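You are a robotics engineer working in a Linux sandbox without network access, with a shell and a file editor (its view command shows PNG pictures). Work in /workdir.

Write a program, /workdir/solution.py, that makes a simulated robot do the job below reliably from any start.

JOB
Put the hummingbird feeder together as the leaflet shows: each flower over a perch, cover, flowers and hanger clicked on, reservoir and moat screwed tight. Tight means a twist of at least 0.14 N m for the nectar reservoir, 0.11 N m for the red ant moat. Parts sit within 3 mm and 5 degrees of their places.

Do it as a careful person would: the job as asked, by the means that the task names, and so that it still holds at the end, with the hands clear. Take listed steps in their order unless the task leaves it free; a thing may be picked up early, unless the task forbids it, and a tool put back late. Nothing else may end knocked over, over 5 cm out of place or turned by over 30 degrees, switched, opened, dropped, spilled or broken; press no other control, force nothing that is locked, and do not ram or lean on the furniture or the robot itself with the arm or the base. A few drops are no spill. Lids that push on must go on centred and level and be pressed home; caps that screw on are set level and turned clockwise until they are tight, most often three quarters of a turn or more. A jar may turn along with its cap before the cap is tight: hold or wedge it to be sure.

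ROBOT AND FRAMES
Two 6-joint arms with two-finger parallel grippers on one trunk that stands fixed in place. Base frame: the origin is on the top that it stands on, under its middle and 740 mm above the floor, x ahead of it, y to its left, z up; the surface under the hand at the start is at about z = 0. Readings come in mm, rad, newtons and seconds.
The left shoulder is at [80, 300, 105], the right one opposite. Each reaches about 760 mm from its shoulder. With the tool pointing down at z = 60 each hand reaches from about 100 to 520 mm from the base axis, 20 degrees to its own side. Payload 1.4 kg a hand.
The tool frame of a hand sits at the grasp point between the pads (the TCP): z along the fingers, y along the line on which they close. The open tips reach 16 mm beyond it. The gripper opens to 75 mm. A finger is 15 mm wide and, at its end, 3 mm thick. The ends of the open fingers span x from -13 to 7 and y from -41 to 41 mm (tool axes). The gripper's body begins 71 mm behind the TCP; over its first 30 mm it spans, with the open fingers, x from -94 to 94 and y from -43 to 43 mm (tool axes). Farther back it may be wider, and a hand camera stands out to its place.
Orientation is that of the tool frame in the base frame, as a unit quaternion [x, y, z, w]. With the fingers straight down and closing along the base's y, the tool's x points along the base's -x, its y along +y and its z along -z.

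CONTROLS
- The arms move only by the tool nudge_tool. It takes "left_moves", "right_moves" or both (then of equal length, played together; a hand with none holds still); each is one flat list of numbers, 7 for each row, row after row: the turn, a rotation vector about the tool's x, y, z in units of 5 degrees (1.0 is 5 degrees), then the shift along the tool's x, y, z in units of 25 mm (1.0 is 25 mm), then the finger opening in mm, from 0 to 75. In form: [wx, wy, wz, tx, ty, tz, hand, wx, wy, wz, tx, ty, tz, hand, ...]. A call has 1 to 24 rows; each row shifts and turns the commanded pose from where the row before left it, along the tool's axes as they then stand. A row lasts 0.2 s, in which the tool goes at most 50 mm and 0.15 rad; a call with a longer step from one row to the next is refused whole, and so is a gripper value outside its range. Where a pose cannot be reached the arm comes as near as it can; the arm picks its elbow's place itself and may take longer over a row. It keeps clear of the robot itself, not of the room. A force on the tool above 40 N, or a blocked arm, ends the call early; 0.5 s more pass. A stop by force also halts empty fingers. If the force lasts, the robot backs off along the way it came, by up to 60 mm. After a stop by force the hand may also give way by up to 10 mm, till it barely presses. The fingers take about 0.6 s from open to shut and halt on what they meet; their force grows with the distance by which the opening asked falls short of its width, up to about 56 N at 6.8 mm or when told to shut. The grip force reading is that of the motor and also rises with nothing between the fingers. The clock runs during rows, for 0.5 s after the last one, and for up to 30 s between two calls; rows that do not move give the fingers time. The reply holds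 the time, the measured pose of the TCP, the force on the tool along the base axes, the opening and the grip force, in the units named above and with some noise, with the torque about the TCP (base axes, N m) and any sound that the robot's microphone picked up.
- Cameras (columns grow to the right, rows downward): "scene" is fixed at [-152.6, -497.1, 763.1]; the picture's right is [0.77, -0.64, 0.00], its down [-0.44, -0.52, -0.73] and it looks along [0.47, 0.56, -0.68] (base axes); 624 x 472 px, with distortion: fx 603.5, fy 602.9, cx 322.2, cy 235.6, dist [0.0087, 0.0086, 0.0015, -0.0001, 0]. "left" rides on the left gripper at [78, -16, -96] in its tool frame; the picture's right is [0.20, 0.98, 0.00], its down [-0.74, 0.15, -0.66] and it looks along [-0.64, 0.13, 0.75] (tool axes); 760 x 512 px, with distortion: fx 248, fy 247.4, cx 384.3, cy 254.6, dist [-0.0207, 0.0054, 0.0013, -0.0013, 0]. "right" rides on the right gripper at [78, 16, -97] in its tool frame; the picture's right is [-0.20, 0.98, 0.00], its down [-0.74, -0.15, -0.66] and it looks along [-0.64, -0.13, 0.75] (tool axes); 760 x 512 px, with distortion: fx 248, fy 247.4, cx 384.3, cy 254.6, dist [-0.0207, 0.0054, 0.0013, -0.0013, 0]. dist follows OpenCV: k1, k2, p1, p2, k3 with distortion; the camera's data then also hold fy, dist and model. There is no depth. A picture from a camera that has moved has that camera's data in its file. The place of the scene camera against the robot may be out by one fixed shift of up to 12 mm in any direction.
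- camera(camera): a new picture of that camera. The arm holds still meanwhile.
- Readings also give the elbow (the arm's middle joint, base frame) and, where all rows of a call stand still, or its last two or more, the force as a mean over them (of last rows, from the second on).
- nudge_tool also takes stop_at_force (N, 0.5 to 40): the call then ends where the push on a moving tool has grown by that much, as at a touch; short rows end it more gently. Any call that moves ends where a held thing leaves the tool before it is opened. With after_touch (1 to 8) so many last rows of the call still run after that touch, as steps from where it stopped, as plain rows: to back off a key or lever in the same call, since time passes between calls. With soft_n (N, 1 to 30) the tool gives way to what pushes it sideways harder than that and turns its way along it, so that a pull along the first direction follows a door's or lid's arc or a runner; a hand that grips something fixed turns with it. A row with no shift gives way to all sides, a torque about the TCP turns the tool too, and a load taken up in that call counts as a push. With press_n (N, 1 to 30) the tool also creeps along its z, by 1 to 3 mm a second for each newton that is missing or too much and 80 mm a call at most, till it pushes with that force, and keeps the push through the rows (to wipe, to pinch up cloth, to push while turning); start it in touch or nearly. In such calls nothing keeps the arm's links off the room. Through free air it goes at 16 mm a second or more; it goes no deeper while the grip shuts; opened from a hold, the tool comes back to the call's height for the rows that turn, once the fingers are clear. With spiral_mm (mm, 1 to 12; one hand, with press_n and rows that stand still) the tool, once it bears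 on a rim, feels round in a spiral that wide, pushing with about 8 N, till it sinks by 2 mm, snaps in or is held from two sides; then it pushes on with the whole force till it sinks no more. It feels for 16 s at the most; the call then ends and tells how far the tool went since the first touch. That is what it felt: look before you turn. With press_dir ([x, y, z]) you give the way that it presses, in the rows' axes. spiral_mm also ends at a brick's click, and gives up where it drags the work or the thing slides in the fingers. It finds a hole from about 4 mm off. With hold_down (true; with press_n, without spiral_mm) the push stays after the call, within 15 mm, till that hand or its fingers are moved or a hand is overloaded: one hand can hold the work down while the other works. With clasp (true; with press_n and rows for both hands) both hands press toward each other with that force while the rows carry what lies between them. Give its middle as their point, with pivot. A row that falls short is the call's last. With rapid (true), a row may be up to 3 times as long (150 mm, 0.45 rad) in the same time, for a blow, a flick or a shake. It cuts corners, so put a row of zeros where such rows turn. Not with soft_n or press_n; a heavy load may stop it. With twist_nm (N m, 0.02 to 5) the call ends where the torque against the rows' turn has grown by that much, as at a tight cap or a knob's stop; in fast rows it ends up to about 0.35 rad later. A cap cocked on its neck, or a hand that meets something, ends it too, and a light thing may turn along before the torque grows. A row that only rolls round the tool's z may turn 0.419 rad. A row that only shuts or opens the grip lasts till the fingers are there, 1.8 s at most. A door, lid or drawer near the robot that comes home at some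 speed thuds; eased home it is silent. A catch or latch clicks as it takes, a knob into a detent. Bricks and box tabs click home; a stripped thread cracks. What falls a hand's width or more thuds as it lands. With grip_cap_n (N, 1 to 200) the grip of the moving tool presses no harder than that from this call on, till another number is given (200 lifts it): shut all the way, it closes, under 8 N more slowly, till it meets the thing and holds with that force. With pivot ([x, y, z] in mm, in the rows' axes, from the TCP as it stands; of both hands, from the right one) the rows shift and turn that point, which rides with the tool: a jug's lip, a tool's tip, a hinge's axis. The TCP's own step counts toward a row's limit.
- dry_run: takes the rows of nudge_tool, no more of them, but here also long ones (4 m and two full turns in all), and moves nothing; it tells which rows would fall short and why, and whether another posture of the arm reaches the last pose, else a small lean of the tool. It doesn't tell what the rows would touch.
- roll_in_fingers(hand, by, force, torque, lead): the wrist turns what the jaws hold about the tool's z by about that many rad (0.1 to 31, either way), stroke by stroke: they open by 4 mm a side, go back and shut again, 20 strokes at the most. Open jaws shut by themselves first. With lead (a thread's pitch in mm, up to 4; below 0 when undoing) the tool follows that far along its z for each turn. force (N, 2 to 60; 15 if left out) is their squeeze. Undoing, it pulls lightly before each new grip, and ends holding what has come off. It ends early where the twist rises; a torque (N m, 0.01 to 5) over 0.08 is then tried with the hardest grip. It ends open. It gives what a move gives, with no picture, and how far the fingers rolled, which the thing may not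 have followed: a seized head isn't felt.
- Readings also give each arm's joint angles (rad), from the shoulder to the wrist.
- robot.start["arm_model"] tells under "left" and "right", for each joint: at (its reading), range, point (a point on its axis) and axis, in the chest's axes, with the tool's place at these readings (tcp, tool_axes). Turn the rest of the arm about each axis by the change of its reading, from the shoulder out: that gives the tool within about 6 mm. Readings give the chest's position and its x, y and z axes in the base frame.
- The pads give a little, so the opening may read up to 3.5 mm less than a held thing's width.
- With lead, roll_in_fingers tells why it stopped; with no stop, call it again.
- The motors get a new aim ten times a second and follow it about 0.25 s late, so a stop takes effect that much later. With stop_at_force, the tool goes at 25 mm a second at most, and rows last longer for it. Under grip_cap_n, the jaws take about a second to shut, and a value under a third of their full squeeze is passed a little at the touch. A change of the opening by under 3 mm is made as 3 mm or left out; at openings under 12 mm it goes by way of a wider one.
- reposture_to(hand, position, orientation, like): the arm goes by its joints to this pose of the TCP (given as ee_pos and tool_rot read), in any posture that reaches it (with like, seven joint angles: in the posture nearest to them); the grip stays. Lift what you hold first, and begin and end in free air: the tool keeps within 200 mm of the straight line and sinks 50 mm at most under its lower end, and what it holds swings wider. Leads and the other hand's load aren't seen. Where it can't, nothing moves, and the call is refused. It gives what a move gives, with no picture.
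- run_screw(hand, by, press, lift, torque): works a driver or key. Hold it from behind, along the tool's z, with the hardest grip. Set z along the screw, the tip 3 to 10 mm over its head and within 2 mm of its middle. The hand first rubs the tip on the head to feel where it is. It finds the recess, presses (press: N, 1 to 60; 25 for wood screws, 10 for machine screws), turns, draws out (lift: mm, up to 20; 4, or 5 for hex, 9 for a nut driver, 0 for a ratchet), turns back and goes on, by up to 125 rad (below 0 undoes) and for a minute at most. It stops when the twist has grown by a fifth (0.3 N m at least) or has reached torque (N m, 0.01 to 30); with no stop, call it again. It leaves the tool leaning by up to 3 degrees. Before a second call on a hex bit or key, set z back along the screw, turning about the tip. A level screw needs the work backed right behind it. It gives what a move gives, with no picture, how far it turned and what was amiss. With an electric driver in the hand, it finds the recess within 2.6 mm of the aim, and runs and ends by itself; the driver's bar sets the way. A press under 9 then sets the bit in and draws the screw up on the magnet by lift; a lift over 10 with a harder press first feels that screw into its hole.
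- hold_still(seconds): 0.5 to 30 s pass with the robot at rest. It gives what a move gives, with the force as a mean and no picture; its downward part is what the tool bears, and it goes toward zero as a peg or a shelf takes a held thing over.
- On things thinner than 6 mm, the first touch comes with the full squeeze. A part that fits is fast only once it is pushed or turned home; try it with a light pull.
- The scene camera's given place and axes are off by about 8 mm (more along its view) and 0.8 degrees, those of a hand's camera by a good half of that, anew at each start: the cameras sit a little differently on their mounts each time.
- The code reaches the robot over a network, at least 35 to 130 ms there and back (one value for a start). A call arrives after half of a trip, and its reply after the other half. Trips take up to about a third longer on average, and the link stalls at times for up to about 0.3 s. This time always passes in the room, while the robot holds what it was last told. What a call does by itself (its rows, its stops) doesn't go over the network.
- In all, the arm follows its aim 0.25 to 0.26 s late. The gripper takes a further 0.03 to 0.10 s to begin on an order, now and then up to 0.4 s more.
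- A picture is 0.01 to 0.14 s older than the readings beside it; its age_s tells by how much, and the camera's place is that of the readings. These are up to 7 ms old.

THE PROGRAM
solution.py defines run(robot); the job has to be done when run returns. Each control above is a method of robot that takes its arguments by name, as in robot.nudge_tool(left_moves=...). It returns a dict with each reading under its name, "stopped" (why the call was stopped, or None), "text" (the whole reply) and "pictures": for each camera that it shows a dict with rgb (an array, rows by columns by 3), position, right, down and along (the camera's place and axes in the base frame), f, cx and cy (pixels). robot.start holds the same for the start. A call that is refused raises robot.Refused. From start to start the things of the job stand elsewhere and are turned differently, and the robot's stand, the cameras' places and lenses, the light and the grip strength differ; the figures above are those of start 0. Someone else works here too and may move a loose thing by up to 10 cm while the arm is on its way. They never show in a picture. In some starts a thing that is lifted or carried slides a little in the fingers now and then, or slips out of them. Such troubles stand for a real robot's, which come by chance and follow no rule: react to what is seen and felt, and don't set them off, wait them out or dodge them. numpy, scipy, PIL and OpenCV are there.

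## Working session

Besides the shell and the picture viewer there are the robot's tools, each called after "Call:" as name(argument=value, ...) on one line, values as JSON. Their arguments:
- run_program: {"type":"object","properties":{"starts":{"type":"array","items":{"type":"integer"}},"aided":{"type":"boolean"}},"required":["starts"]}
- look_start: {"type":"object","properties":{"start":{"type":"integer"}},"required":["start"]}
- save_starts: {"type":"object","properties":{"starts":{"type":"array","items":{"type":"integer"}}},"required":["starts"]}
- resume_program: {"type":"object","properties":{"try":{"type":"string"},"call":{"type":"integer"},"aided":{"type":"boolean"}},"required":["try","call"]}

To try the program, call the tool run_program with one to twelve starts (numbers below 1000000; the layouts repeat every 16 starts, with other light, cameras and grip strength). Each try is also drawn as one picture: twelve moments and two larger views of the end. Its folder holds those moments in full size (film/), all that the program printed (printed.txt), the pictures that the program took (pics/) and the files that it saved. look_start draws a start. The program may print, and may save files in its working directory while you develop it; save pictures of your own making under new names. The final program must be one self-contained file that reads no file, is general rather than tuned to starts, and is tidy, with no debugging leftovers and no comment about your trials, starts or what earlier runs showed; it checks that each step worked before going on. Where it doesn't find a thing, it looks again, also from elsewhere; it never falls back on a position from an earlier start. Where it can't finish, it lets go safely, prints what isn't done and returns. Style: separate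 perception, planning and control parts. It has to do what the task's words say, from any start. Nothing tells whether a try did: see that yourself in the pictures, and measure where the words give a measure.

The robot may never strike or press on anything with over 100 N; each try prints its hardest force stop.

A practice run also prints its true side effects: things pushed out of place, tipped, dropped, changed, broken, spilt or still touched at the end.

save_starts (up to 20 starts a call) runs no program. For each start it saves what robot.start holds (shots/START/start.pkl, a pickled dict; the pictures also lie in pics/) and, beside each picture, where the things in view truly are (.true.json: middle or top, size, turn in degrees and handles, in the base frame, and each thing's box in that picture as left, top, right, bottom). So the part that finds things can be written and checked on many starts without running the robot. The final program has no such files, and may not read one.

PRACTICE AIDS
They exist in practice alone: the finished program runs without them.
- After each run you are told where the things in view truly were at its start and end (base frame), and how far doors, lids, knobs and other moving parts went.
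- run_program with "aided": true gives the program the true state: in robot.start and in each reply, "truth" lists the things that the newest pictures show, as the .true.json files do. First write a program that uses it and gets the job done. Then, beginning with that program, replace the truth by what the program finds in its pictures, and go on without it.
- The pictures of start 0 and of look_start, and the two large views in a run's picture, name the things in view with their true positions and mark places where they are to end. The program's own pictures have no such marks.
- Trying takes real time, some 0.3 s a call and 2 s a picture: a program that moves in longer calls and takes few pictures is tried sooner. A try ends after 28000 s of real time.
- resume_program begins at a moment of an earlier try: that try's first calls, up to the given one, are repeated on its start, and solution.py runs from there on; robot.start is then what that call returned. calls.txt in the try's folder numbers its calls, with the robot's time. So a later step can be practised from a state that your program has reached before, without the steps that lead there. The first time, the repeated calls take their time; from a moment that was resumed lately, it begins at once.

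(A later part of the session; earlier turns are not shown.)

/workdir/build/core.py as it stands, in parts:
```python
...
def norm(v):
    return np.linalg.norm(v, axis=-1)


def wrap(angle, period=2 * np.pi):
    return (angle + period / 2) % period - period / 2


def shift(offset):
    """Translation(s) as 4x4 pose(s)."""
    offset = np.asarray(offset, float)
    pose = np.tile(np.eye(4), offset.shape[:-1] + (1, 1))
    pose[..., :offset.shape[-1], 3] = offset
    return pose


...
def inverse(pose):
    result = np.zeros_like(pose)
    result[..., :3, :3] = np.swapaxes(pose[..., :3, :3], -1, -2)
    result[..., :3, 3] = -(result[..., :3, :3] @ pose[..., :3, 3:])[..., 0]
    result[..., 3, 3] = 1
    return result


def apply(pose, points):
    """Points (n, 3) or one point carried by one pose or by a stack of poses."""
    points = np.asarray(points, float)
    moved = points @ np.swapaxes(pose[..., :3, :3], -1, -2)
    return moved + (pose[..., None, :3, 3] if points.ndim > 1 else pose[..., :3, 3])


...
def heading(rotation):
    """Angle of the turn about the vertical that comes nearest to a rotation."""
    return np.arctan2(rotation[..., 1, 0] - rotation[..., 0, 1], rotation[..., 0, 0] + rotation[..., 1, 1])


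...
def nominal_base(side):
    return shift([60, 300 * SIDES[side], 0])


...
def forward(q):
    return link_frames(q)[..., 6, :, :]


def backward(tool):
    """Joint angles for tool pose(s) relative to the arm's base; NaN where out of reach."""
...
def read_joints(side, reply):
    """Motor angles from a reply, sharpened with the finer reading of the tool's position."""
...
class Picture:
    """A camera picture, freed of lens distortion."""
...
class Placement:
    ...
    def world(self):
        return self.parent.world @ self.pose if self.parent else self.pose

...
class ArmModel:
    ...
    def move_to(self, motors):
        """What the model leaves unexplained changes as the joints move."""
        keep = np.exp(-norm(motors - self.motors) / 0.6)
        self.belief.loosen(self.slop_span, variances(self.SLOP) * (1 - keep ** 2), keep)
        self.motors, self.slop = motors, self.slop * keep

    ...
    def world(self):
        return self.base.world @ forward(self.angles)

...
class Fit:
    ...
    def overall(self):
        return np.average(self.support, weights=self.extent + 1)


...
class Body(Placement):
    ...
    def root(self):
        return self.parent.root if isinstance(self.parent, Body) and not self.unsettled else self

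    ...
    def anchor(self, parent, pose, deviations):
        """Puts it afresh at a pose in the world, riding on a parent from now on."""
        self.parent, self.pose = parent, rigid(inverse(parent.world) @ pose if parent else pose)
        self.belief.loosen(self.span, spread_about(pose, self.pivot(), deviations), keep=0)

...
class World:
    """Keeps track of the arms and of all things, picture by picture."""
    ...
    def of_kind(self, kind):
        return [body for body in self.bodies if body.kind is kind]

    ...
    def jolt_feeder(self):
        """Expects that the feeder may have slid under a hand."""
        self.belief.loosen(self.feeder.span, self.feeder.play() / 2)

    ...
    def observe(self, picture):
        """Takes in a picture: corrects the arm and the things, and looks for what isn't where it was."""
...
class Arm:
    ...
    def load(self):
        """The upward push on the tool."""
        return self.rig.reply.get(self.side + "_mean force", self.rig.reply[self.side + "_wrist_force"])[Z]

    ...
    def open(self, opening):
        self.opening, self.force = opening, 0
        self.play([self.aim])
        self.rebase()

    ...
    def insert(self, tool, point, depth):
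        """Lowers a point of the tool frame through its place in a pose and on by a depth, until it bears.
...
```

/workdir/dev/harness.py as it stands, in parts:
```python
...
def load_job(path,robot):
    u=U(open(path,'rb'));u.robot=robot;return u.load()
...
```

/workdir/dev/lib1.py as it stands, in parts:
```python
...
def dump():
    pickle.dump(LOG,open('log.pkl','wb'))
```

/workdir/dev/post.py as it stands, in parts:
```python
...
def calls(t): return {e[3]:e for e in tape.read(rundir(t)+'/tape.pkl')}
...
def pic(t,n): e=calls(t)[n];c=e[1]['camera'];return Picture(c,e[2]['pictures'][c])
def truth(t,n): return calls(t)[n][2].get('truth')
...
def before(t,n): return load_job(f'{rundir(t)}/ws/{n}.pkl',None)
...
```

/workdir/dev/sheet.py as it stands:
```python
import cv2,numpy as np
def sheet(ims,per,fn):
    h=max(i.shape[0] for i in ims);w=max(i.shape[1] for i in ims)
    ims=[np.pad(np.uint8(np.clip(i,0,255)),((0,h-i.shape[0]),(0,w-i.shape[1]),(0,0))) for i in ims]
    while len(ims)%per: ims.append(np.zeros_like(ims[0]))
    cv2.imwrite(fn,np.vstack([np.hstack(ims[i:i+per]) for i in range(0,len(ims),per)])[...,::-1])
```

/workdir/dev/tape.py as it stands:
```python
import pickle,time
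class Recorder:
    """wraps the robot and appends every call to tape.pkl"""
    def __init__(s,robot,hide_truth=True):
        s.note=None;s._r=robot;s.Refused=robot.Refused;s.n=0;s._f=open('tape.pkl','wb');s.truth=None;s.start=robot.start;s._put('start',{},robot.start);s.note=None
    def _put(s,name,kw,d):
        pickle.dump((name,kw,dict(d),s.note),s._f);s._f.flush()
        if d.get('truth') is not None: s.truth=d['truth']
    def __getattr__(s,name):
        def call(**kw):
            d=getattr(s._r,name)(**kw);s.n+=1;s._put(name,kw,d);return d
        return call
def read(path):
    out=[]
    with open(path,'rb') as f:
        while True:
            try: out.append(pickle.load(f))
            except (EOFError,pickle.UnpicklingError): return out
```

```bash
cd /workdir && ls runs/085_start200/pics | grep png | tr '\n' ' ' | cut -c1-3000; echo; grep -c camera runs/085_start200/calls.txt; grep camera runs/085_start200/calls.txt | awk '{printf "%s(%s) ",$1,$2}'; ls runs/085_start200
```

```text
000_left.png 000_right.png 000_scene.png 003_left.png 006_left.png 009_left.png 012_left.png 016_left.png 019_left.png 022_right.png 025_right.png 028_right.png 031_right.png 035_right.png 038_right.png 039_scene.png 042_left.png 044_left.png 047_left.png 049_left.png 052_left.png 060_left.png 063_left.png 071_left.png 077_right.png 083_right.png 085_right.png 093_right.png 097_left.png 103_left.png 105_left.png 113_left.png 115_left.png 122_left.png 124_left.png 126_left.png 141_left.png 143_left.png 147_left.png 151_left.png 154_left.png 157_right.png 159_left.png 160_right.png 167_left.png 178_left.png 183_left.png 188_left.png 191_left.png 193_right.png 195_left.png 196_right.png 213_left.png 217_right.png 222_right.png 224_right.png 232_right.png 235_right.png 239_right.png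 241_right.png 247_right.png 252_right.png 254_right.png 256_right.png 273_right.png 275_left.png 280_left.png 289_left.png 292_left.png 300_left.png 302_left.png 307_left.png 309_left.png 311_left.png 328_left.png 332_left.png 339_left.png 341_left.png 343_left.png 345_left.png 347_left.png 355_left.png 359_right.png 363_right.png 365_right.png 368_right.png 384_right.png 389_left.png 395_left.png 398_left.png 400_left.png 411_left.png 415_right.png 420_right.png 423_right.png 425_right.png 441_right.png 443_right.png 447_right.png 449_right.png 451_right.png 466_right.png 469_left.png 481_left.png 483_left.png 485_left.png 497_left.png 499_left.png 504_left.png 507_left.png 510_right.png 512_left.png 513_right.png 524_left.png 526_left.png 529_left.png 531_right.png 533_right.png 535_left.png 537_right.png 541_left.png 543_left.png 545_left.png 547_left.png 549_left.png 551_right.png 553_right.png 555_left.png 557_left.png 559_left.png 561_left.png 563_right.png 566_right.png 568_right.png 570_left.png 572_left.png 574_left.png 576_left.png 578_left.png 580_right.png 582_right.png 584_left.png 586_right.png 588_left.png 590_left.png 592_left.png 595_left.png 597_right.png 599_right.png 601_left.png 603_right.png 605_left.png 607_left.png 609_right.png 611_left.png 613_right.png 615_left.png 617_right.png 619_right.png 621_left.png 624_right.png 626_right.png 628_right.png 630_right.png 632_right.png 634_right.png 636_right.png 639_left.png 641_left.png 643_right.png 645_right.png 649_left.png 652_left.png 654_left.png 656_left.png 658_left.png 660_left.png 662_left.png 664_right.png 666_right.png 668_left.png 670_left.png 672_right.png 674_left.png 676_right.png 679_right.png 681_left.png 683_left.png 685_left.png 687_left.png 689_left.png 691_right.png 693_right.png 695_left.png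 697_left.png 699_left.png 701_left.png 703_left.png 705_left.png 707_left.png 709_left.png 711_left.png 714_left.png 716_left.png 718_left.png 720_left.png 722_left.png 724_left.png 727_right.png 729_left.png 731_left.png 733_left.png 735_right.png 

210
2(23.4) 4(31.2) 6(38.8) 8(45.4) 11(56.0) 13(62.3) 15(67.6) 17(73.4) 19(79.8) 21(86.3) 24(97.4) 26(102.9) 27(103.4) 29(117.7) 31(121.9) 33(125.5) 35(130.1) 37(135.5) 44(148.1) 46(155.4) 53(165.9) 57(187.4) 62(198.0) 64(206.4) 71(216.6) 74(226.5) 79(234.4) 81(238.9) 88(250.3) 90(256.5) 96(265.3) 98(270.3) 100(273.1) 113(291.6) 115(297.5) 118(307.1) 122(314.1) 125(322.7) 127(329.7) 129(332.5) 130(333.1) 137(342.7) 147(360.1) 151(383.0) 156(390.7) 158(394.2) 160(400.8) 162(404.0) 163(405.1) 179(429.9) 182(444.1) 187(451.6) 189(458.5) 196(469.3) 199(480.3) 202(493.0) 204(498.7) 210(507.5) 214(520.8) 216(527.1) 218(533.2) 234(561.9) 236(570.4) 240(589.7) 249(601.9) 252(614.3) 259(626.2) 261(631.6) 266(639.3) 268(645.8) 270(650.5) 286(674.6) 289(687.9) 296(697.5) 298(703.4) 300(705.8) 302(707.9) 304(720.8) 311(732.4) 315(746.6) 319(752.9) 321(759.1) 323(763.9) 339(788.4) 343(809.5) 349(818.3) 352(829.7) 354(832.0) 364(862.2) 368(879.3) 373(887.4) 376(896.1) 378(898.5) 393(921.3) 395(930.0) 399(936.9) 401(940.2) 403(942.6) 417(979.1) 420(994.1) 431(1008.0) 433(1011.9) 435(1014.2) 447(1031.5) 449(1035.7) 454(1044.8) 457(1054.1) 459(1061.4) 461(1065.1) 462(1065.5) 473(1080.9) 475(1086.5) 478(1095.4) 480(1099.9) 482(1104.8) 484(1110.8) 486(1115.0) 489(1124.5) 491(1128.4) 493(1133.2) 495(1138.0) 497(1142.3) 499(1150.4) 501(1154.9) 503(1159.1) 505(1165.9) 507(1171.6) 509(1176.0) 511(1180.6) 513(1186.3) 515(1190.9) 517(1195.4) 519(1200.2) 521(1204.5) 523(1208.9) 525(1213.7) 527(1217.3) 529(1223.7) 531(1228.0) 533(1232.6) 535(1235.7)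 537(1241.0) 539(1245.8) 541(1250.7) 543(1255.7) 545(1260.1) 547(1265.0) 549(1270.3) 551(1275.3) 553(1280.5) 555(1285.4) 557(1291.1) 559(1296.0) 561(1300.5) 563(1306.2) 565(1311.5) 567(1315.1) 569(1320.0) 571(1323.9) 573(1329.1) 575(1332.5) 577(1337.1) 579(1342.7) 581(1348.9) 584(1362.1) 586(1365.3) 588(1368.8) 590(1374.7) 594(1387.1) 596(1392.7) 598(1398.0) 600(1402.8) 602(1408.3) 604(1413.1) 606(1418.0) 608(1425.3) 610(1429.1) 612(1442.7) 614(1449.2) 616(1453.5) 618(1460.7) 620(1465.5) 622(1470.6) 624(1474.5) 626(1480.0) 628(1485.1) 630(1490.1) 632(1494.8) 634(1500.3) 636(1504.1) 638(1507.5) 640(1512.1) 642(1517.4) 644(1522.0) 646(1526.7) 648(1530.8) 650(1535.9) 652(1540.5) 654(1545.2) 656(1549.9) 658(1554.2) 660(1559.7) 662(1566.2) 664(1569.8) 666(1574.9) 669(1588.6) 671(1591.6) 673(1595.5) 675(1600.7) 677(1604.4) calls.txt
film
film.png
pics
printed.txt
solution.py
```

```bash
cd /workdir && sed -n 707,740p runs/086_start200/log.txt | cut -c1-260; cat > /tmp/rep.py <<'E'
import json
from PIL import Image
def P85(n,run='085_start200'):
    d=json.load(open(f'/workdir/runs/{run}/pics/{n}.json'));d['rgb']=np.array(Image.open(f'/workdir/runs/{run}/pics/{n}.png').convert('RGB'))
    return Picture(n.split('_')[1],d)
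st=calls('086_start200')[0][2]
MOUNT={s:inverse(nominal_base(s)@forward(read_joints(s,st)))@Picture(s,st['pictures'][s]).stated_pose for s in SIDES}
def goto(w,p,width=75):
    s=p.camera;w.arms[s].move_to(backward(inverse(nominal_base(s))@p.stated_pose@inverse(MOUNT[s])));w.arms[s].width=width
def show(w,tag):
    r=w.of_kind(RESERVOIR)[0];f=w.feeder
    print(tag,'feeder',f.middle,f'{heading(f.world)/DEG:.1f}','res',r.middle,f'tilt {np.arccos(r.world[2,2])/DEG:.1f}',r.seen,r.absent,''.join(b.kind.name[0]+('+' if b.seen else '-') for b in w.bodies if b.root is f))
E
dev/pp <<'E'
exec(open('/tmp/rep.py').read())
w=before('086_start200',451)
show(w,'start')
for n in ('526_left','531_right','529_left','533_right','535_left','537_right'):
    p=P85(n);goto(w,p);w.observe(p);show(w,n)
with open('/tmp/w85.pkl','wb') as f: P(f).dump(w)
E
```

```text
 428    953 put_on(reservoir reservoir@[110. 119.  88.] [left tilt72 at[299.  -4. 129.] c1.0 b[] g0])
 429    960     . l 17r F[ 1.2 -2.8  0. ] Tz-0.02 w56.9 z126.1
 430    964     . l 17r F[ 0.  -2.9 -0.6] Tz-0.02 w56.9 z157.6
 430    964  travel() -> True 1.8s
 431    964  LOOK left 0.6s lea moa4 dry4 floF resH[2.3 0. 0.2] floF perF han5
 431    964  look_at_part(reservoir@[296.  -4. 132.])
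 432    970      . r 16r F[-3.  -0.6 -1.8] Tz-0.02 w42.1 z143.4
 433    973      . r 15r F[-2.9 -1.2 -1.7] Tz-0.03 w42.1 z180.9
 433    973   travel() -> True 1.7s
 434    973   LOOK right 2.1s lea moa4 dry4 floF resH[1.3 0. 0.6] floF perF perF han5 covF floF!
 435    977    . l 4r F[ 0.  -2.8 -0.4] Tz-0.05 w56.9 z156.5
 436    977  LOOK left 0.6s lea moa4 dry4 floF resH[1.2 0.1 0.6] perF han5
 437    977  LOOK right 2.0s lea moa4 dry4 resH[ 0.9 -0.1 0.8] floF perF perF han5 covF floF
 438    981    . l 3r F[ 0.1 -0.1  0.5] Tz0.00 w56.9 z154.5
 439    981  LOOK left 0.6s lea moa4 dry4 floF resH[-0.4 -0.8 -0.1] perF han5
 440    981  LOOK right 1.8s lea moa4 dry4 resH[-0.2 -0.7 -0. ] floF perF perF han5 covF floF
 441    984     . l 3r F[ 0.1 -1.3 -0.3] Tz0.03 w56.9 z151.1
 442    986     . l 3r F[ 1.1  2.4 -1.4] Tz0.01 w56.9 z151.1
 443    987     . l 3r F[-1.2  0.6 -0.3] Tz0.03 w56.9 z146.3
 444    988     . l 4r F[ 0.3  3.3 -1. ] Tz0.02 w56.9 z142.0
 445    990     . l 4r F[ 0.7 -2.9  0.1] Tz0.04 w56.9 z138.3
 446    991     . l 4r F[-2.7 -0.9  2.8] Tz0.04 w56.9 z137.5
 447    992     . l 4r F[-1.3 -0.4  7.2] Tz-0.02 w56.9 z136.8
 447    992  insert(10.20) -> 0.75 0.1s
 448    994    . l 4r F[ 1.3  2.9 -1.2] Tz-0.05 w56.9 z137.7
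 448    994  let_go(75)
 449    995     . l 3r F[ 0.  -0.5 -0.5] Tz0.02 w74.9 z136.8
 450    997     . l 8r F[ 1.3  2.  -1.7] Tz-0.02 w74.9 z137.5
 451    997   LOOK left 0.9s lea moa4 dry4 floF resF~[-1.1 -0.8 0.4] floF han5 floF covF floF
 451    997 == CK a reservoir
 451    997 examine(reservoir reservoir@[299.  -4. 113.]) -> True 0.0s
 451    997 screw(reservoir reservoir@[299.  -4. 113.])
 451    997  approach(reservoir@[299.  -4. 113.] [right tilt25 at[299.  -4. 149.] c0.0 b[] gNone])
 452   1004      . l 15r F[-0.1 -0.4 -0.7] Tz0.01 w74.9 z160.9
start feeder [299.7  -4.1  12.9] 45.5 res [299.6  -4.1 112.3] tilt 0.0 True False f-f+p-p-p+b-p+b-f-c+f+
526_left feeder [299.3  -6.7  12.9] 48.7 res [300.   -6.1 112.8] tilt 0.4 True False f+f+p+p+p-b-p+b-f+c+f+
531_right feeder [299.2  -6.3  12.9] 48.8 res [299.7  -6.1 113. ] tilt 0.5 True False f+f+p+p-p+b-p+b-f+c+f+
529_left feeder [299.   -6.1  12.9] 48.8 res [299.4  -5.9 113. ] tilt 0.1 True False f+f-p+p-p+b-p+b-f+c+f+
533_right feeder [298.8  -6.1  12.9] 48.8 res [299.2  -6.  113.1] tilt 0.1 True False f+f+p+p-p+b-p+b-f+c+f-
535_left feeder [299.   -6.1  12.9] 48.8 res [299.4  -5.8 113. ] tilt 0.1 True False f+f-p-p+p-b-p-b-f+c+f-
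537_right feeder [299.   -6.1  12.9] 48.8 res [299.4  -5.9 112.9] tilt 0.2 True False f-f+p+p+p+b-p+b-f+c+f+
```

```bash
cd /workdir && dev/pp <<'E'
exec(open('/tmp/rep.py').read())
rng=np.random.default_rng(1)
orig=World.search_group
def sg(self,view,root,members):
    m,f=orig(self,view,root,members)
    print('    search',root.kind.name,[b.kind.name[:3] for b in members],None if f is None else (f.overall.round(2),(apply(m,root.middle)-root.middle),round(heading(m)/DEG),f.extent))
    return m,f
World.search_group=sg
org=World.refit_group
def rg(self,view,root,members):
    f=org(self,view,root,members)
    if root.kind in (BASIN,RESERVOIR): print('    refit',root.kind.name,[b.kind.name[:3]+'!'*int(b.absent) for b in members],f.overall.round(2),(f.support*100).round(),f.extent)
    return f
World.refit_group=rg
for k in range(10):
    w=load_job('/tmp/w85.pkl',None);w.random=np.random.default_rng(k)
    p=P85('513_right');goto(w,p,42)
    r=w.of_kind(RESERVOIR)[0];r.anchor(r.parent,shift(rng.normal(size=3)*.6)@r.world,JUST_LET_GO);w.jolt_feeder()
    w.feeder.pose=shift(np.r_[rng.normal(size=2),0])@w.feeder.pose
    p=P85('524_left');goto(w,p);w.observe(p);show(w,f'{k} 524')
E
```

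```text
    refit basin ['flo', 'flo!', 'flo'] 0.34 [27. 31. 45.] [100.  73.  87.]
    search basin ['flo', 'flo', 'flo'] None
    refit reservoir ['res'] 0.76 [76.] [306.]
0 524 feeder [299.1  -5.7  12.9] 51.2 res [300.1  -5.1 111.5] tilt 1.0 True False f-f-p-p-p-b-p-b-f-c-f-
    refit basin ['flo', 'flo', 'flo'] 0.36 [27. 34. 47.] [101.  63.  88.]
    search basin ['flo', 'flo', 'flo'] (np.float64(0.85), array([37.9, 92.7,  0. ]), -64, array([  0., 114.,   0.]))
    refit reservoir ['res'] 0.75 [75.] [308.]
1 524 feeder [273.   78.2  12.9] 79.1 res [283.8  38.9 116.3] tilt 3.3 True False f-f+p-p-p-b-p-b-f-c-f-
    refit basin ['flo', 'flo', 'flo'] 0.34 [26. 31. 44.] [101.  69.  95.]
    search basin ['flo', 'flo', 'flo'] None
    refit reservoir ['res'] 0.71 [71.] [307.]
2 524 feeder [299.5  -6.1  12.9] 45.1 res [300.2  -5.5 111.4] tilt 0.7 True False f-f-p-p-p-b-p-b-f-c-f-
    refit basin ['flo', 'flo!', 'flo'] 0.34 [27. 32. 43.] [101.  70.  94.]
    search basin ['flo', 'flo', 'flo'] None
    refit reservoir ['res'] 0.72 [72.] [307.]
3 524 feeder [299.2  -5.7  12.9] 44.6 res [300.2  -5.3 111.5] tilt 0.8 True False f-f-p-p-p-b-p-b-f-c-f-
    refit basin ['flo', 'flo', 'flo', 'cov'] 0.34 [28. 28. 47. 37.] [101.  86.  88.  22.]
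    search basin ['flo', 'flo', 'flo', 'cov'] None
    refit reservoir ['res'] 0.81 [81.] [307.]
4 524 feeder [300.1  -7.2  12.9] 48.4 res [300.6  -6.7 112.9] tilt 2.0 True False f-f-p-p-p-b-p-b-f-c-f-
    refit basin ['flo', 'flo', 'flo'] 0.34 [28. 32. 43.] [101.  71.  91.]
    search basin ['flo', 'flo', 'flo'] None
    refit reservoir ['res'] 0.75 [75.] [305.]
5 524 feeder [300.5  -5.5  12.9] 48.9 res [300.2  -5.2 111.4] tilt 0.9 True False f-f-p-p-p-b-p-b-f-c-f-
    refit basin ['flo', 'flo', 'flo'] 0.36 [28. 40. 45.] [100.  53.  83.]
    search basin ['flo', 'flo', 'flo'] None
    refit reservoir ['res'] 0.77 [77.] [310.]
6 524 feeder [299.3  -5.2  12.9] 50.5 res [300.5  -5.5 111.5] tilt 0.7 True False f-f-p-p-p-b-p-b-f-c-f-
    refit basin ['flo', 'flo', 'flo'] 0.35 [27. 32. 45.] [101.  67.  91.]
    search basin ['flo', 'flo', 'flo'] None
    refit reservoir ['res'] 0.71 [71.] [307.]
7 524 feeder [299.4  -5.3  12.9] 44.5 res [300.3  -5.3 111.3] tilt 0.8 True False f-f-p-p-p-b-p-b-f-c-f-
    refit basin ['flo', 'flo!', 'flo'] 0.32 [26. 28. 44.] [102.  81.  90.]
    search basin ['flo', 'flo', 'flo'] None
    refit reservoir ['res'] 0.74 [74.] [306.]
8 524 feeder [299.9  -5.4  12.9] 50.4 res [300.1  -5.3 111.5] tilt 0.8 True False f-f-p-p-p-b-p-b-f-c-f-
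    refit basin ['flo', 'flo', 'flo'] 0.37 [28. 37. 47.] [99. 63. 88.]
    search basin ['flo', 'flo', 'flo'] None
    refit reservoir ['res'] 0.7 [70.] [310.]
9 524 feeder [299.7  -5.6  12.9] 49.2 res [300.3  -5.4 111.4] tilt 0.6 True False f-f-p-p-p-b-p-b-f-c-f-
```

```bash
cd /workdir && ls -d runs/*/ws | wc -l; ls -d runs/*/ws | sed 's/runs.//;s/.ws//' | tr '\n' ' '; df -h /workdir | tail -1; dev/pp <<'E'
import re
out=[]
for d in sorted(glob.glob('/workdir/runs/0[78]*/ws')):
    t=d.split('/')[-2];ns=sorted(int(f[:-4]) for f in os.listdir(d));prev=None
    for n in ns:
        try: w=before(t,n)
        except Exception as e: break
        cur=None if not w.feeder else (w.feeder.middle,heading(w.feeder.world))
        if prev and prev[1] and cur:
            dm=norm(cur[0]-prev[1][0]);dh=abs(wrap(cur[1]-prev[1][1]))/DEG
            if dm>9 or dh>14: out.append((t,prev[0],round(dm),round(dh)))
        prev=(n,cur)
print(len(out));print(out)
pickle.dump(out,open('/tmp/jumps.pkl','wb'))
E
```

```text
98
043_start0 043_start2 050_start1 050_start11 050_start3 050_start9 051_start9 052_start18 052_start20 052_start21 052_start23 052_start26 052_start30 053_start30 054_start32 054_start33 054_start35 054_start38 054_start40 054_start41 054_start43 054_start44 054_start45 054_start47 056_start48 056_start49 056_start51 056_start52 056_start53 056_start55 056_start56 056_start58 056_start59 056_start60 056_start62 056_start63 057_start56 057_start59 057_start65 057_start67 057_start69 057_start73 057_start75 057_start76 057_start78 057_start79 059_start83 059_start87 060_start83 062_start83 064_start83 065_start83 066_start83 067_start83 068_start83 069_start83 070_start83 071_start83 072_start101 072_start103 072_start90 072_start91 072_start92 072_start93 072_start94 072_start95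 072_start97 072_start99 073_start91 074_start91 077_start91 078_start91 080_start91 081_start93 082_start104 082_start105 082_start106 082_start107 082_start108 082_start109 082_start110 082_start111 082_start112 082_start113 083_start114 083_start115 083_start116 083_start117 083_start118 083_start119 083_start120 083_start121 083_start123 083_start124 083_start126 083_start128 084_start124 086_start200 /dev/vda        252G   34G   49G  41% /
91
[('070_start83', 322, 144, 73), ('072_start101', 449, 0, 51), ('072_start101', 598, 0, 45), ('072_start103', 485, 0, 51), ('072_start103', 623, 4, 16), ('072_start103', 635, 2, 16), ('072_start90', 461, 1, 51), ('072_start90', 602, 3, 47), ('072_start92', 450, 1, 50), ('072_start92', 595, 0, 45), ('072_start92', 605, 5, 19), ('072_start94', 550, 1, 51), ('072_start94', 705, 2, 53), ('072_start94', 716, 12, 21), ('072_start95', 494, 1, 51), ('072_start95', 638, 1, 47), ('072_start97', 506, 1, 51), ('072_start97', 654, 0, 45), ('072_start99', 458, 1, 51), ('072_start99', 595, 6, 56), ('072_start99', 605, 9, 2), ('081_start93', 453, 0, 51), ('081_start93', 586, 0, 15), ('081_start93', 597, 0, 15), ('082_start104', 479, 3, 53), ('082_start104', 542, 10, 6), ('082_start104', 630, 6, 49), ('082_start105', 478, 0, 51), ('082_start105', 568, 12, 9), ('082_start105', 625, 2, 47), ('082_start106', 479, 2, 52), ('082_start106', 610, 0, 15), ('082_start106', 621, 3, 19), ('082_start107', 539, 0, 51), ('082_start107', 550, 10, 3), ('082_start107', 710, 7, 50), ('082_start107', 721, 9, 6), ('082_start108', 462, 2, 51), ('082_start108', 604, 0, 46), ('082_start109', 464, 0, 51), ('082_start109', 610, 0, 45), ('082_start110', 549, 0, 51), ('082_start110', 717, 4, 47), ('082_start111', 464, 0, 51), ('082_start111', 608, 0, 45), ('082_start112',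 496, 0, 51), ('082_start112', 645, 1, 46), ('082_start113', 487, 1, 51), ('082_start113', 618, 5, 54), ('082_start113', 629, 13, 29), ('083_start114', 546, 0, 51), ('083_start114', 558, 7, 30), ('083_start114', 709, 0, 46), ('083_start115', 460, 0, 51), ('083_start115', 597, 1, 18), ('083_start115', 608, 2, 53), ('083_start115', 619, 12, 22), ('083_start116', 501, 0, 51), ('083_start116', 512, 1, 14), ('083_start116', 631, 1, 16), ('083_start116', 642, 2, 17), ('083_start117', 454, 3, 53), ('083_start117', 592, 4, 53), ('083_start117', 603, 11, 1), ('083_start118', 500, 0, 51), ('083_start118', 653, 3, 72), ('083_start118', 665, 2, 21), ('083_start118', 673, 1, 31), ('083_start119', 460, 3, 53), ('083_start119', 604, 1, 46), ('083_start120', 517, 1, 51), ('083_start120', 663, 1, 45), ('083_start120', 674, 4, 14), ('083_start121', 495, 0, 51), ('083_start121', 636, 1, 46), ('083_start121', 647, 6, 34), ('083_start123', 513, 0, 51), ('083_start123', 571, 13, 10), ('083_start123', 661, 1, 45), ('083_start123', 672, 8, 14), ('083_start124', 459, 0, 51), ('083_start124', 590, 0, 15), ('083_start124', 601, 1, 17), ('083_start124', 615, 2, 35), ('083_start126', 549, 0, 51), ('083_start126', 713, 3, 48), ('083_start128', 470, 0, 51), ('083_start128', 610, 17, 77), ('083_start128', 621, 9, 14), ('086_start200', 511, 1, 51), ('086_start200', 653, 0, 51)]
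```

```bash
cd /workdir && cat > dev/searches.py <<'E'
"""lists every wide search for a group in recorded tries"""
import sys;sys.path.insert(0,'/workdir/dev')
from post import *
rows=[];cur={}
orig=World.search_group;org=World.refit_group
def rg(self,view,root,members):
    f=org(self,view,root,members);cur['before']=f;return f
def sg(self,view,root,members):
    m,f=orig(self,view,root,members);b=cur['before']
    rows.append(dict(t=cur['t'],n=cur['n'],root=root.kind.name,held=isinstance(root.parent,ArmModel),uns=root.unsettled,members=[x.kind.name[:3] for x in members],absent=[bool(x.absent) for x in members],
        b=(b.overall,b.support,b.extent),a=None if f is None else (f.overall,f.support,f.extent),move=None if f is None else (norm(apply(m,root.middle)-root.middle),heading(m)/DEG)))
    cur['root']=root;cur['row']=rows[-1]
    return m,f
World.refit_group=rg;World.search_group=sg
World.discover=lambda *a:None
for t in sys.argv[2:]:
    for n in sorted(int(f[:-4]) for f in os.listdir(f'/workdir/runs/{t}/ws')):
        w=before(t,n)
        if not w.feeder: continue
        cur.update(t=t,n=n);k=len(rows);w.observe(pic(t,n))
        tr=[x for x in truth(t,n) or [] if x['name']=='feeder basin']
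        for r in rows[k:]: r['err']=norm((w.feeder.middle-tr[0]['centre'])[:2]) if tr else None
    pickle.dump(rows,open(sys.argv[1],'wb'))
E
export OMP_NUM_THREADS=1
(python3 dev/searches.py /tmp/s1.pkl $(ls -d runs/082_*/ runs/086_*/ | xargs -n1 basename) > /tmp/s1.log 2>&1 &) ; (python3 dev/searches.py /tmp/s2.pkl $(ls -d runs/083_*/ | xargs -n1 basename) > /tmp/s2.log 2>&1 &); sleep 560; cat /tmp/s1.log /tmp/s2.log; python3 -c "
import pickle
for f in '12': r=pickle.load(open(f'/tmp/s{f}.pkl','rb'));print(len(r),r[-1]['t'] if r else '')"
```

```text
83 082_start109
58 083_start119
```

```bash
cd /workdir && sleep 480; pgrep -f searches.py; cat /tmp/s1.log /tmp/s2.log; python3 - <<'E'
import pickle,numpy as np
np.set_printoptions(precision=0,suppress=True,linewidth=200)
R=sum((pickle.load(open(f'/tmp/s{f}.pkl','rb')) for f in '12'),[])
print(len(R),{(r['root'],r['held']) for r in R})
import collections
print(collections.Counter((r['root'],r['held'],r['a'] is not None, r['a'] is not None and r['a'][0]>r['b'][0]+.1) for r in R))
for r in R:
    if r['a'] is not None and r['a'][0]>r['b'][0]+.1:
        print(r['t'],r['n'],r['root'],'H'*r['held'],'U'*r['uns'],' '.join(r['members']),f"{r['b'][0]:.2f}->{r['a'][0]:.2f}",r['b'][2],r['a'][2],r['a'][1]*100,np.array(r['move']),r.get('err') and round(r['err'],1))
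E
```

```text
283 {('moat', True), ('hanger', True), ('cover', True), ('perch', True), ('basin', False), ('moat', False), ('flower', True), ('hanger', False), ('reservoir', True), ('perch', False), ('flower', False), ('reservoir', False)}
Counter({('basin', False, False, False): 78, ('basin', False, True, np.False_): 62, ('basin', False, True, np.True_): 47, ('hanger', False, False, False): 13, ('flower', True, False, False): 11, ('reservoir', True, False, False): 11, ('perch', True, False, False): 7, ('flower', False, True, np.True_): 6, ('perch', True, True, np.True_): 4, ('moat', False, False, False): 4, ('moat', False, True, np.True_): 4, ('hanger', True, False, False): 4, ('flower', False, False, False): 4, ('flower', True, True, np.False_): 4, ('flower', False, True, np.False_): 3, ('moat', True, False, False): 3, ('cover', True, True, np.True_): 2, ('flower', True, True, np.True_): 2, ('perch', True, True, np.False_): 2, ('reservoir', False, True, np.False_): 2, ('hanger', True, True, np.True_): 2, ('hanger', False, True, np.True_): 2, ('perch', False, True, np.False_): 1, ('hanger', True, True, np.False_): 1, ('moat', True, True, np.True_): 1, ('perch', False, False, False): 1, ('moat', False, True, np.False_): 1, ('reservoir', False, False, False): 1})
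082_start104 110 cover H  cov 0.70->0.95 [180.] [180.] [95.] [3. 0.] 2.2
082_start104 244 perch H  per 0.11->0.92 [97.] [67.] [92.] [13. -6.] 2.7
082_start104 526 moat  U moa 0.68->0.87 [156.] [158.] [87.] [ 1. -2.] 2.2
082_start104 542 basin   flo per per res cov flo moa flo 0.41->0.93 [ 95.  88. 164. 178.  34. 109. 175.  37.] [115. 121. 188. 178.  44. 113. 175.   0.] [85. 96. 96. 96. 99. 84. 96.  0.] [10. -5.] 2.9
082_start104 630 basin   flo per per res cov flo moa flo 0.64->0.93 [121. 160. 189. 176.  52. 109. 180.  26.] [127. 158. 121. 176.  52.  98. 181.  15.] [87. 94. 97. 94. 99. 84. 97. 67.] [ 5. -5.] 1.9
082_start104 641 basin   per res cov flo flo 0.56->0.93 [131. 131.  33.  58.  20.] [133. 133.  32.  67.  25.] [ 97.  90. 100.  88.  88.] [2. 5.] 1.9
082_start105 568 basin   flo flo per res cov flo per moa 0.36->0.92 [  0. 114. 106. 172.  30. 114. 186. 170.] [  0. 115. 150. 172.  45. 132. 107. 172.] [ 0. 86. 95. 92. 99. 86. 95. 93.] [ 12. -10.] 14.3
082_start106 337 flower H  flo 0.67->0.79 [107.] [84.] [79.] [9. 4.] 1.2
082_start106 621 basin   flo flo cov moa per flo per res 0.59->0.91 [ 99. 112.  61. 168. 141.  40.  85. 169.] [ 96. 109.  57. 169. 170.  35. 153. 165.] [85. 87. 99. 89. 94. 69. 93. 95.] [ 3. 11.] 1.2
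082_start106 630 basin   cov per per flo res flo 0.70->0.95 [ 42. 112.  46.  47. 145.  18.] [ 45. 125.  24.  50. 146.  28.] [ 99.  99. 100.  82.  95.  86.] [3. 5.] 0.4
082_start106 686 basin   flo flo cov han moa per per res flo 0.72->0.90 [ 85.  83. 114. 220.  98. 139. 124. 157. 113.] [ 70.  75. 116. 225.  97. 137. 141. 155. 105.] [89. 84. 94. 86. 94. 93. 95. 90. 81.] [2. 8.] 0.3
082_start107 506 basin   per per cov res flo flo flo 0.64->0.88 [109. 156.  98. 259. 130. 153.  46.] [108.  88.  89. 259. 134. 163.  52.] [97. 99. 95. 89. 81. 79. 83.] [ 6. -4.] 7.5
082_start107 550 basin   per cov flo per flo flo 0.34->0.89 [107.  53. 133.  49.  78.  93.] [119.  77. 101.  74.  89. 108.] [95. 92. 84. 97. 85. 80.] [10.  4.] 7.6
082_start107 710 basin   moa per cov res flo per flo flo 0.55->0.90 [173. 181.  55. 170.  32. 145. 107. 114.] [173. 179.  53. 171.  17.  72. 111. 114.] [95. 89. 99. 94. 71. 96. 81. 80.] [ 8. -5.] 8.2
082_start107 721 moat  U moa 0.26->0.91 [122.] [152.] [91.] [ 9. -1.] 7.1
082_start107 721 basin   per cov res flo flo 0.26->0.88 [127.  12. 148.  62.   0.] [162.  34. 133.  81.  23.] [ 96. 100.  79.  85.  78.] [10.  6.] 7.1
082_start108 358 flower H  flo 0.67->0.78 [101.] [77.] [78.] [11. -1.] 5.9
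082_start109 475 basin   flo flo per per cov flo 0.33->0.90 [ 79. 109. 118. 154. 103. 132.] [ 97. 109. 142. 180.  99. 134.] [93. 83. 99. 93. 95. 78.] [ 4. 15.] 8.9
082_start109 620 basin   cov per res per flo flo 0.66->0.88 [ 45.  57. 135. 130.  94. 111.] [ 47.  60. 134. 106.  95. 113.] [100.  98.  90.  98.  73.  80.] [6. 3.] 9.5
082_start109 647 hanger H  han 0.46->0.75 [189.] [193.] [75.] [3. 1.] 7.4
082_start110 244 perch H  per 0.40->0.95 [141.] [100.] [95.] [ 17. -10.] 7.3
082_start110 628 basin   cov res per per flo flo moa 0.58->0.89 [ 41. 176. 167. 103. 113. 121. 192.] [ 34. 184. 168.  28. 132. 104. 191.] [100.  93.  85. 100.  80.  80.  94.] [ 9. -6.] 6.8
082_start110 727 basin   cov flo per res 0.23->0.90 [ 10.  63. 136. 120.] [ 21.  71. 150. 129.] [100.  86.  96.  83.] [5. 2.] 6.2
082_start111 322 flower  U flo 0.61->0.73 [106.] [100.] [73.] [ 9. -3.] 5.7
082_start111 618 basin   cov per flo per flo res 0.60->0.90 [ 60.  75. 108. 143. 102. 141.] [ 59. 125. 101. 166. 108. 140.] [99. 92. 82. 92. 78. 96.] [5. 9.] 5.5
082_start112 521 moat H  moa 0.16->0.88 [133.] [134.] [88.] [13.  1.] 8.5
082_start113 315 flower  U flo 0.63->0.74 [117.] [105.] [74.] [ 9. -8.] 1.1
082_start113 464 basin   flo per cov per res flo flo 0.77->0.88 [123. 107.  89. 113. 244.  40. 134.] [134. 108.  84.  72. 248.  40. 145.] [ 83.  90. 100.  85.  88.  94.  86.] [ 3. -4.] 0.9
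082_start113 498 basin   flo flo cov per per flo 0.65->0.86 [122. 117.  83.  46. 100.  54.] [111. 114.  77.  96. 113.  67.] [79. 78. 99. 87. 97. 79.] [3. 5.] 1.1
082_start113 573 basin   flo cov res moa per per flo 0.67->0.89 [116.  42. 180. 186. 142. 100. 134.] [112.  40. 180. 187. 105. 104. 131.] [89. 99. 93. 85. 87. 96. 84.] [ 5. -3.] 0.5
082_start113 618 basin   flo cov res moa per per flo 0.68->0.92 [119.  40. 175. 185. 105. 162. 125.] [117.  37. 177. 185.  61. 162. 125.] [90. 99. 97. 91. 92. 91. 86.] [ 5. -4.] 0.8
082_start113 629 basin   flo per cov per res flo 0.32->0.87 [ 73.   0.  22.   0. 160.  66.] [ 81.   0.  23. 147. 139.   0.] [ 86.   0. 100.  95.  77.   0.] [  9. -27.] 1.2
082_start113 648 basin   moa 0.00->1.00 [0.] [7.] [100.] [ 3. -1.] 2.7
086_start200 523 basin   flo per per per flo cov flo 0.79->0.91 [ 71. 161.  93. 109. 115.  88.  73.] [ 82. 184.  89. 112. 118. 101.  71.] [93. 92. 99. 94. 85. 94. 83.] [ 8. -2.] 2.3
086_start200 575 basin   moa flo res per per flo cov 0.56->0.89 [188. 128. 177. 136.  87. 120.  41.] [191. 126. 184.  73. 100. 114.  31.] [93. 83. 97. 82. 94. 73. 99.] [ 8. -7.] 1.0
086_start200 663 basin   res per cov flo 0.69->0.90 [113. 143.  16.  54.] [117. 148.  18.  55.] [ 84.  99. 100.  73.] [5. 3.] 2.0
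083_start114 535 basin   cov per flo res per flo flo 0.61->0.89 [105. 183. 120. 238. 109.  46. 138.] [ 95. 141. 122. 244. 108.  54. 141.] [99. 94. 78. 89. 91. 91. 85.] [ 6. -4.] 10.8
083_start114 558 basin   flo per cov per per flo flo 0.13->0.91 [ 70. 137. 123. 126. 116. 108.  81.] [ 83. 100. 125. 181. 177. 107.  65.] [89. 90. 85. 98. 89. 89. 92.] [  5. -30.] 10.4
083_start115 608 basin   flo flo per cov res moa per 0.59->0.90 [123.  79. 156.  30. 179. 186.   0.] [ 97.  57. 176.  33. 180. 184.   0.] [80. 86. 97. 99. 84. 95.  0.] [ 1. 12.] 5.8
083_start115 619 basin   cov res flo flo per 0.06->0.83 [ 34. 161.  51.  94. 108.] [ 26. 144.  48.  24.   0.] [100.  82.  76.  92.   0.] [ 11. -21.] 5.0
083_start115 619 moat  U moa 0.10->0.88 [159.] [167.] [88.] [5. 3.] 5.0
083_start115 665 hanger  U han 0.32->0.83 [329.] [325.] [83.] [ 6. -5.] 4.6
083_start116 512 basin   per cov flo flo flo per 0.24->0.88 [189.  75.  69.  62. 112. 145.] [164.  77.  95.  65.  95. 164.] [95. 99. 80. 74. 75. 95.] [ 1. 14.] 6.4
083_start116 642 basin   per res cov moa flo flo per 0.51->0.91 [169. 173.  40. 178. 119. 118.  50.] [162. 172.  44. 179.  90.  87.   0.] [96. 94. 99. 97. 79. 78.  0.] [ 4. 13.] 6.2
083_start117 77 cover H  cov 0.66->0.96 [176.] [177.] [96.] [3. 1.] 9.6
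083_start117 603 moat  U moa 0.22->0.94 [165.] [161.] [94.] [11.  2.] 14.5
083_start117 603 basin   flo per res 0.26->0.83 [28. 29. 90.] [ 28.  28. 101.] [ 82. 100.  78.] [9. 1.] 14.5
083_start118 608 basin   flo moa flo res per cov 0.61->0.85 [ 68. 213.  50. 176.  57.  23.] [ 73. 228.  47. 176.   0.  21.] [ 82.  78.  81.  95.   0. 100.] [13. -2.] 12.1
083_start118 653 basin   flo moa flo res cov 0.72->0.85 [ 61. 211.  50. 173.  19.] [  0. 215. 100. 173.  20.] [  0.  79.  76.  98. 100.] [  3. -26.] 12.1
083_start118 665 basin   res per 0.65->0.96 [52. 27.] [51.  0.] [98.  0.] [ 4. 39.] 12.8
083_start118 673 basin   per per 0.08->0.88 [91. 91.] [115.   0.] [89.  0.] [  1. -33.] 13.1
083_start119 345 flower  U flo 0.35->0.80 [83.] [98.] [80.] [7. 1.] 3.2
083_start119 471 basin   flo per cov per flo flo 0.58->0.88 [ 80. 118.  76.  55. 122.  67.] [ 82. 129.  72. 121. 112.  67.] [82. 98. 99. 87. 76. 85.] [2. 6.] 2.9
083_start120 380 flower  U flo 0.57->0.76 [114.] [100.] [76.] [ 5. -9.] 6.5
083_start120 674 basin   flo res cov flo per 0.50->0.89 [100. 139.  33.  31. 142.] [ 79. 140.  36.  71.  38.] [ 74.  98. 100.  76. 100.] [ 4. 16.] 5.2
083_start121 647 basin   flo per cov flo res 0.52->0.84 [ 30.  24.  27.  47. 108.] [ 74.   0.  25.   0. 116.] [ 88.   0. 100.   0.  80.] [  8. -31.] 10.7
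083_start121 661 hanger H  han 0.63->0.94 [195.] [233.] [94.] [ 6. -5.] 10.7
083_start123 300 flower  U flo 0.63->0.88 [106.] [105.] [88.] [ 7. 12.] 4.4
083_start123 571 basin   flo flo cov per res per flo moa 0.13->0.89 [105. 113.  52. 203. 181. 133.  35. 186.] [108. 103.  47. 177. 178.  59.   0. 176.] [78. 83. 99. 87. 93. 98.  0. 90.] [ 13. -10.] 4.9
083_start123 583 basin   flo flo cov per res per flo moa 0.52->0.86 [115.  87.  53. 157. 173.  80.  31. 175.] [117.  98.  52. 162. 173.   0.   0. 175.] [75. 80. 99. 86. 95.  0.  0. 85.] [ 8. -6.] 4.8
083_start123 672 basin   flo cov per res per flo 0.28->0.90 [ 28.  21.  36. 162. 108.  50.] [ 43.  40.   0. 164. 143.  76.] [84. 99.  0. 89. 95. 84.] [ 8. 10.] 4.7
083_start123 719 hanger  U han 0.69->0.90 [236.] [236.] [90.] [3. 5.] 5.8
083_start124 281 flower  U flo 0.65->0.83 [118.] [108.] [83.] [ 10. -15.] 6.2
083_start124 601 basin   flo flo per res cov per moa 0.50->0.91 [100. 121. 102. 171.  44. 166. 176.] [102.  99.   0. 171.  43. 180. 172.] [ 81.  82.   0.  96. 100.  91.  97.] [ 1. 13.] 7.8
083_start124 615 basin   per 0.02->0.99 [257.] [233.] [99.] [ 4. 35.] 6.3
083_start126 146 perch H  per 0.10->1.00 [189.] [225.] [100.] [9. 7.] 9.3
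083_start126 240 perch H  per 0.30->0.81 [144.] [83.] [81.] [16. -6.] 10.0
083_start128 555 basin   per cov flo moa flo res 0.57->0.90 [160.  37.  63. 175. 102. 171.] [187.  33.  62. 174. 100. 175.] [90. 99. 83. 94. 85. 92.] [ 5. -3.] 13.9
083_start128 610 basin   flo per per cov flo moa flo res 0.18->0.92 [ 13. 177.  48.  44. 117. 200. 111. 194.] [  0.   0. 143.  33.  85. 179.  73. 180.] [ 0.  0. 93. 99. 85. 99. 81. 91.] [ 17. -26.] 14.1
083_start128 621 basin   flo per cov flo per res 0.24->0.85 [ 41. 112.  16.  51. 104. 112.] [  0. 146.  13.  44.  54.  99.] [  0.  90. 100.  84.  85.  78.] [ 11. -14.] 12.9
```

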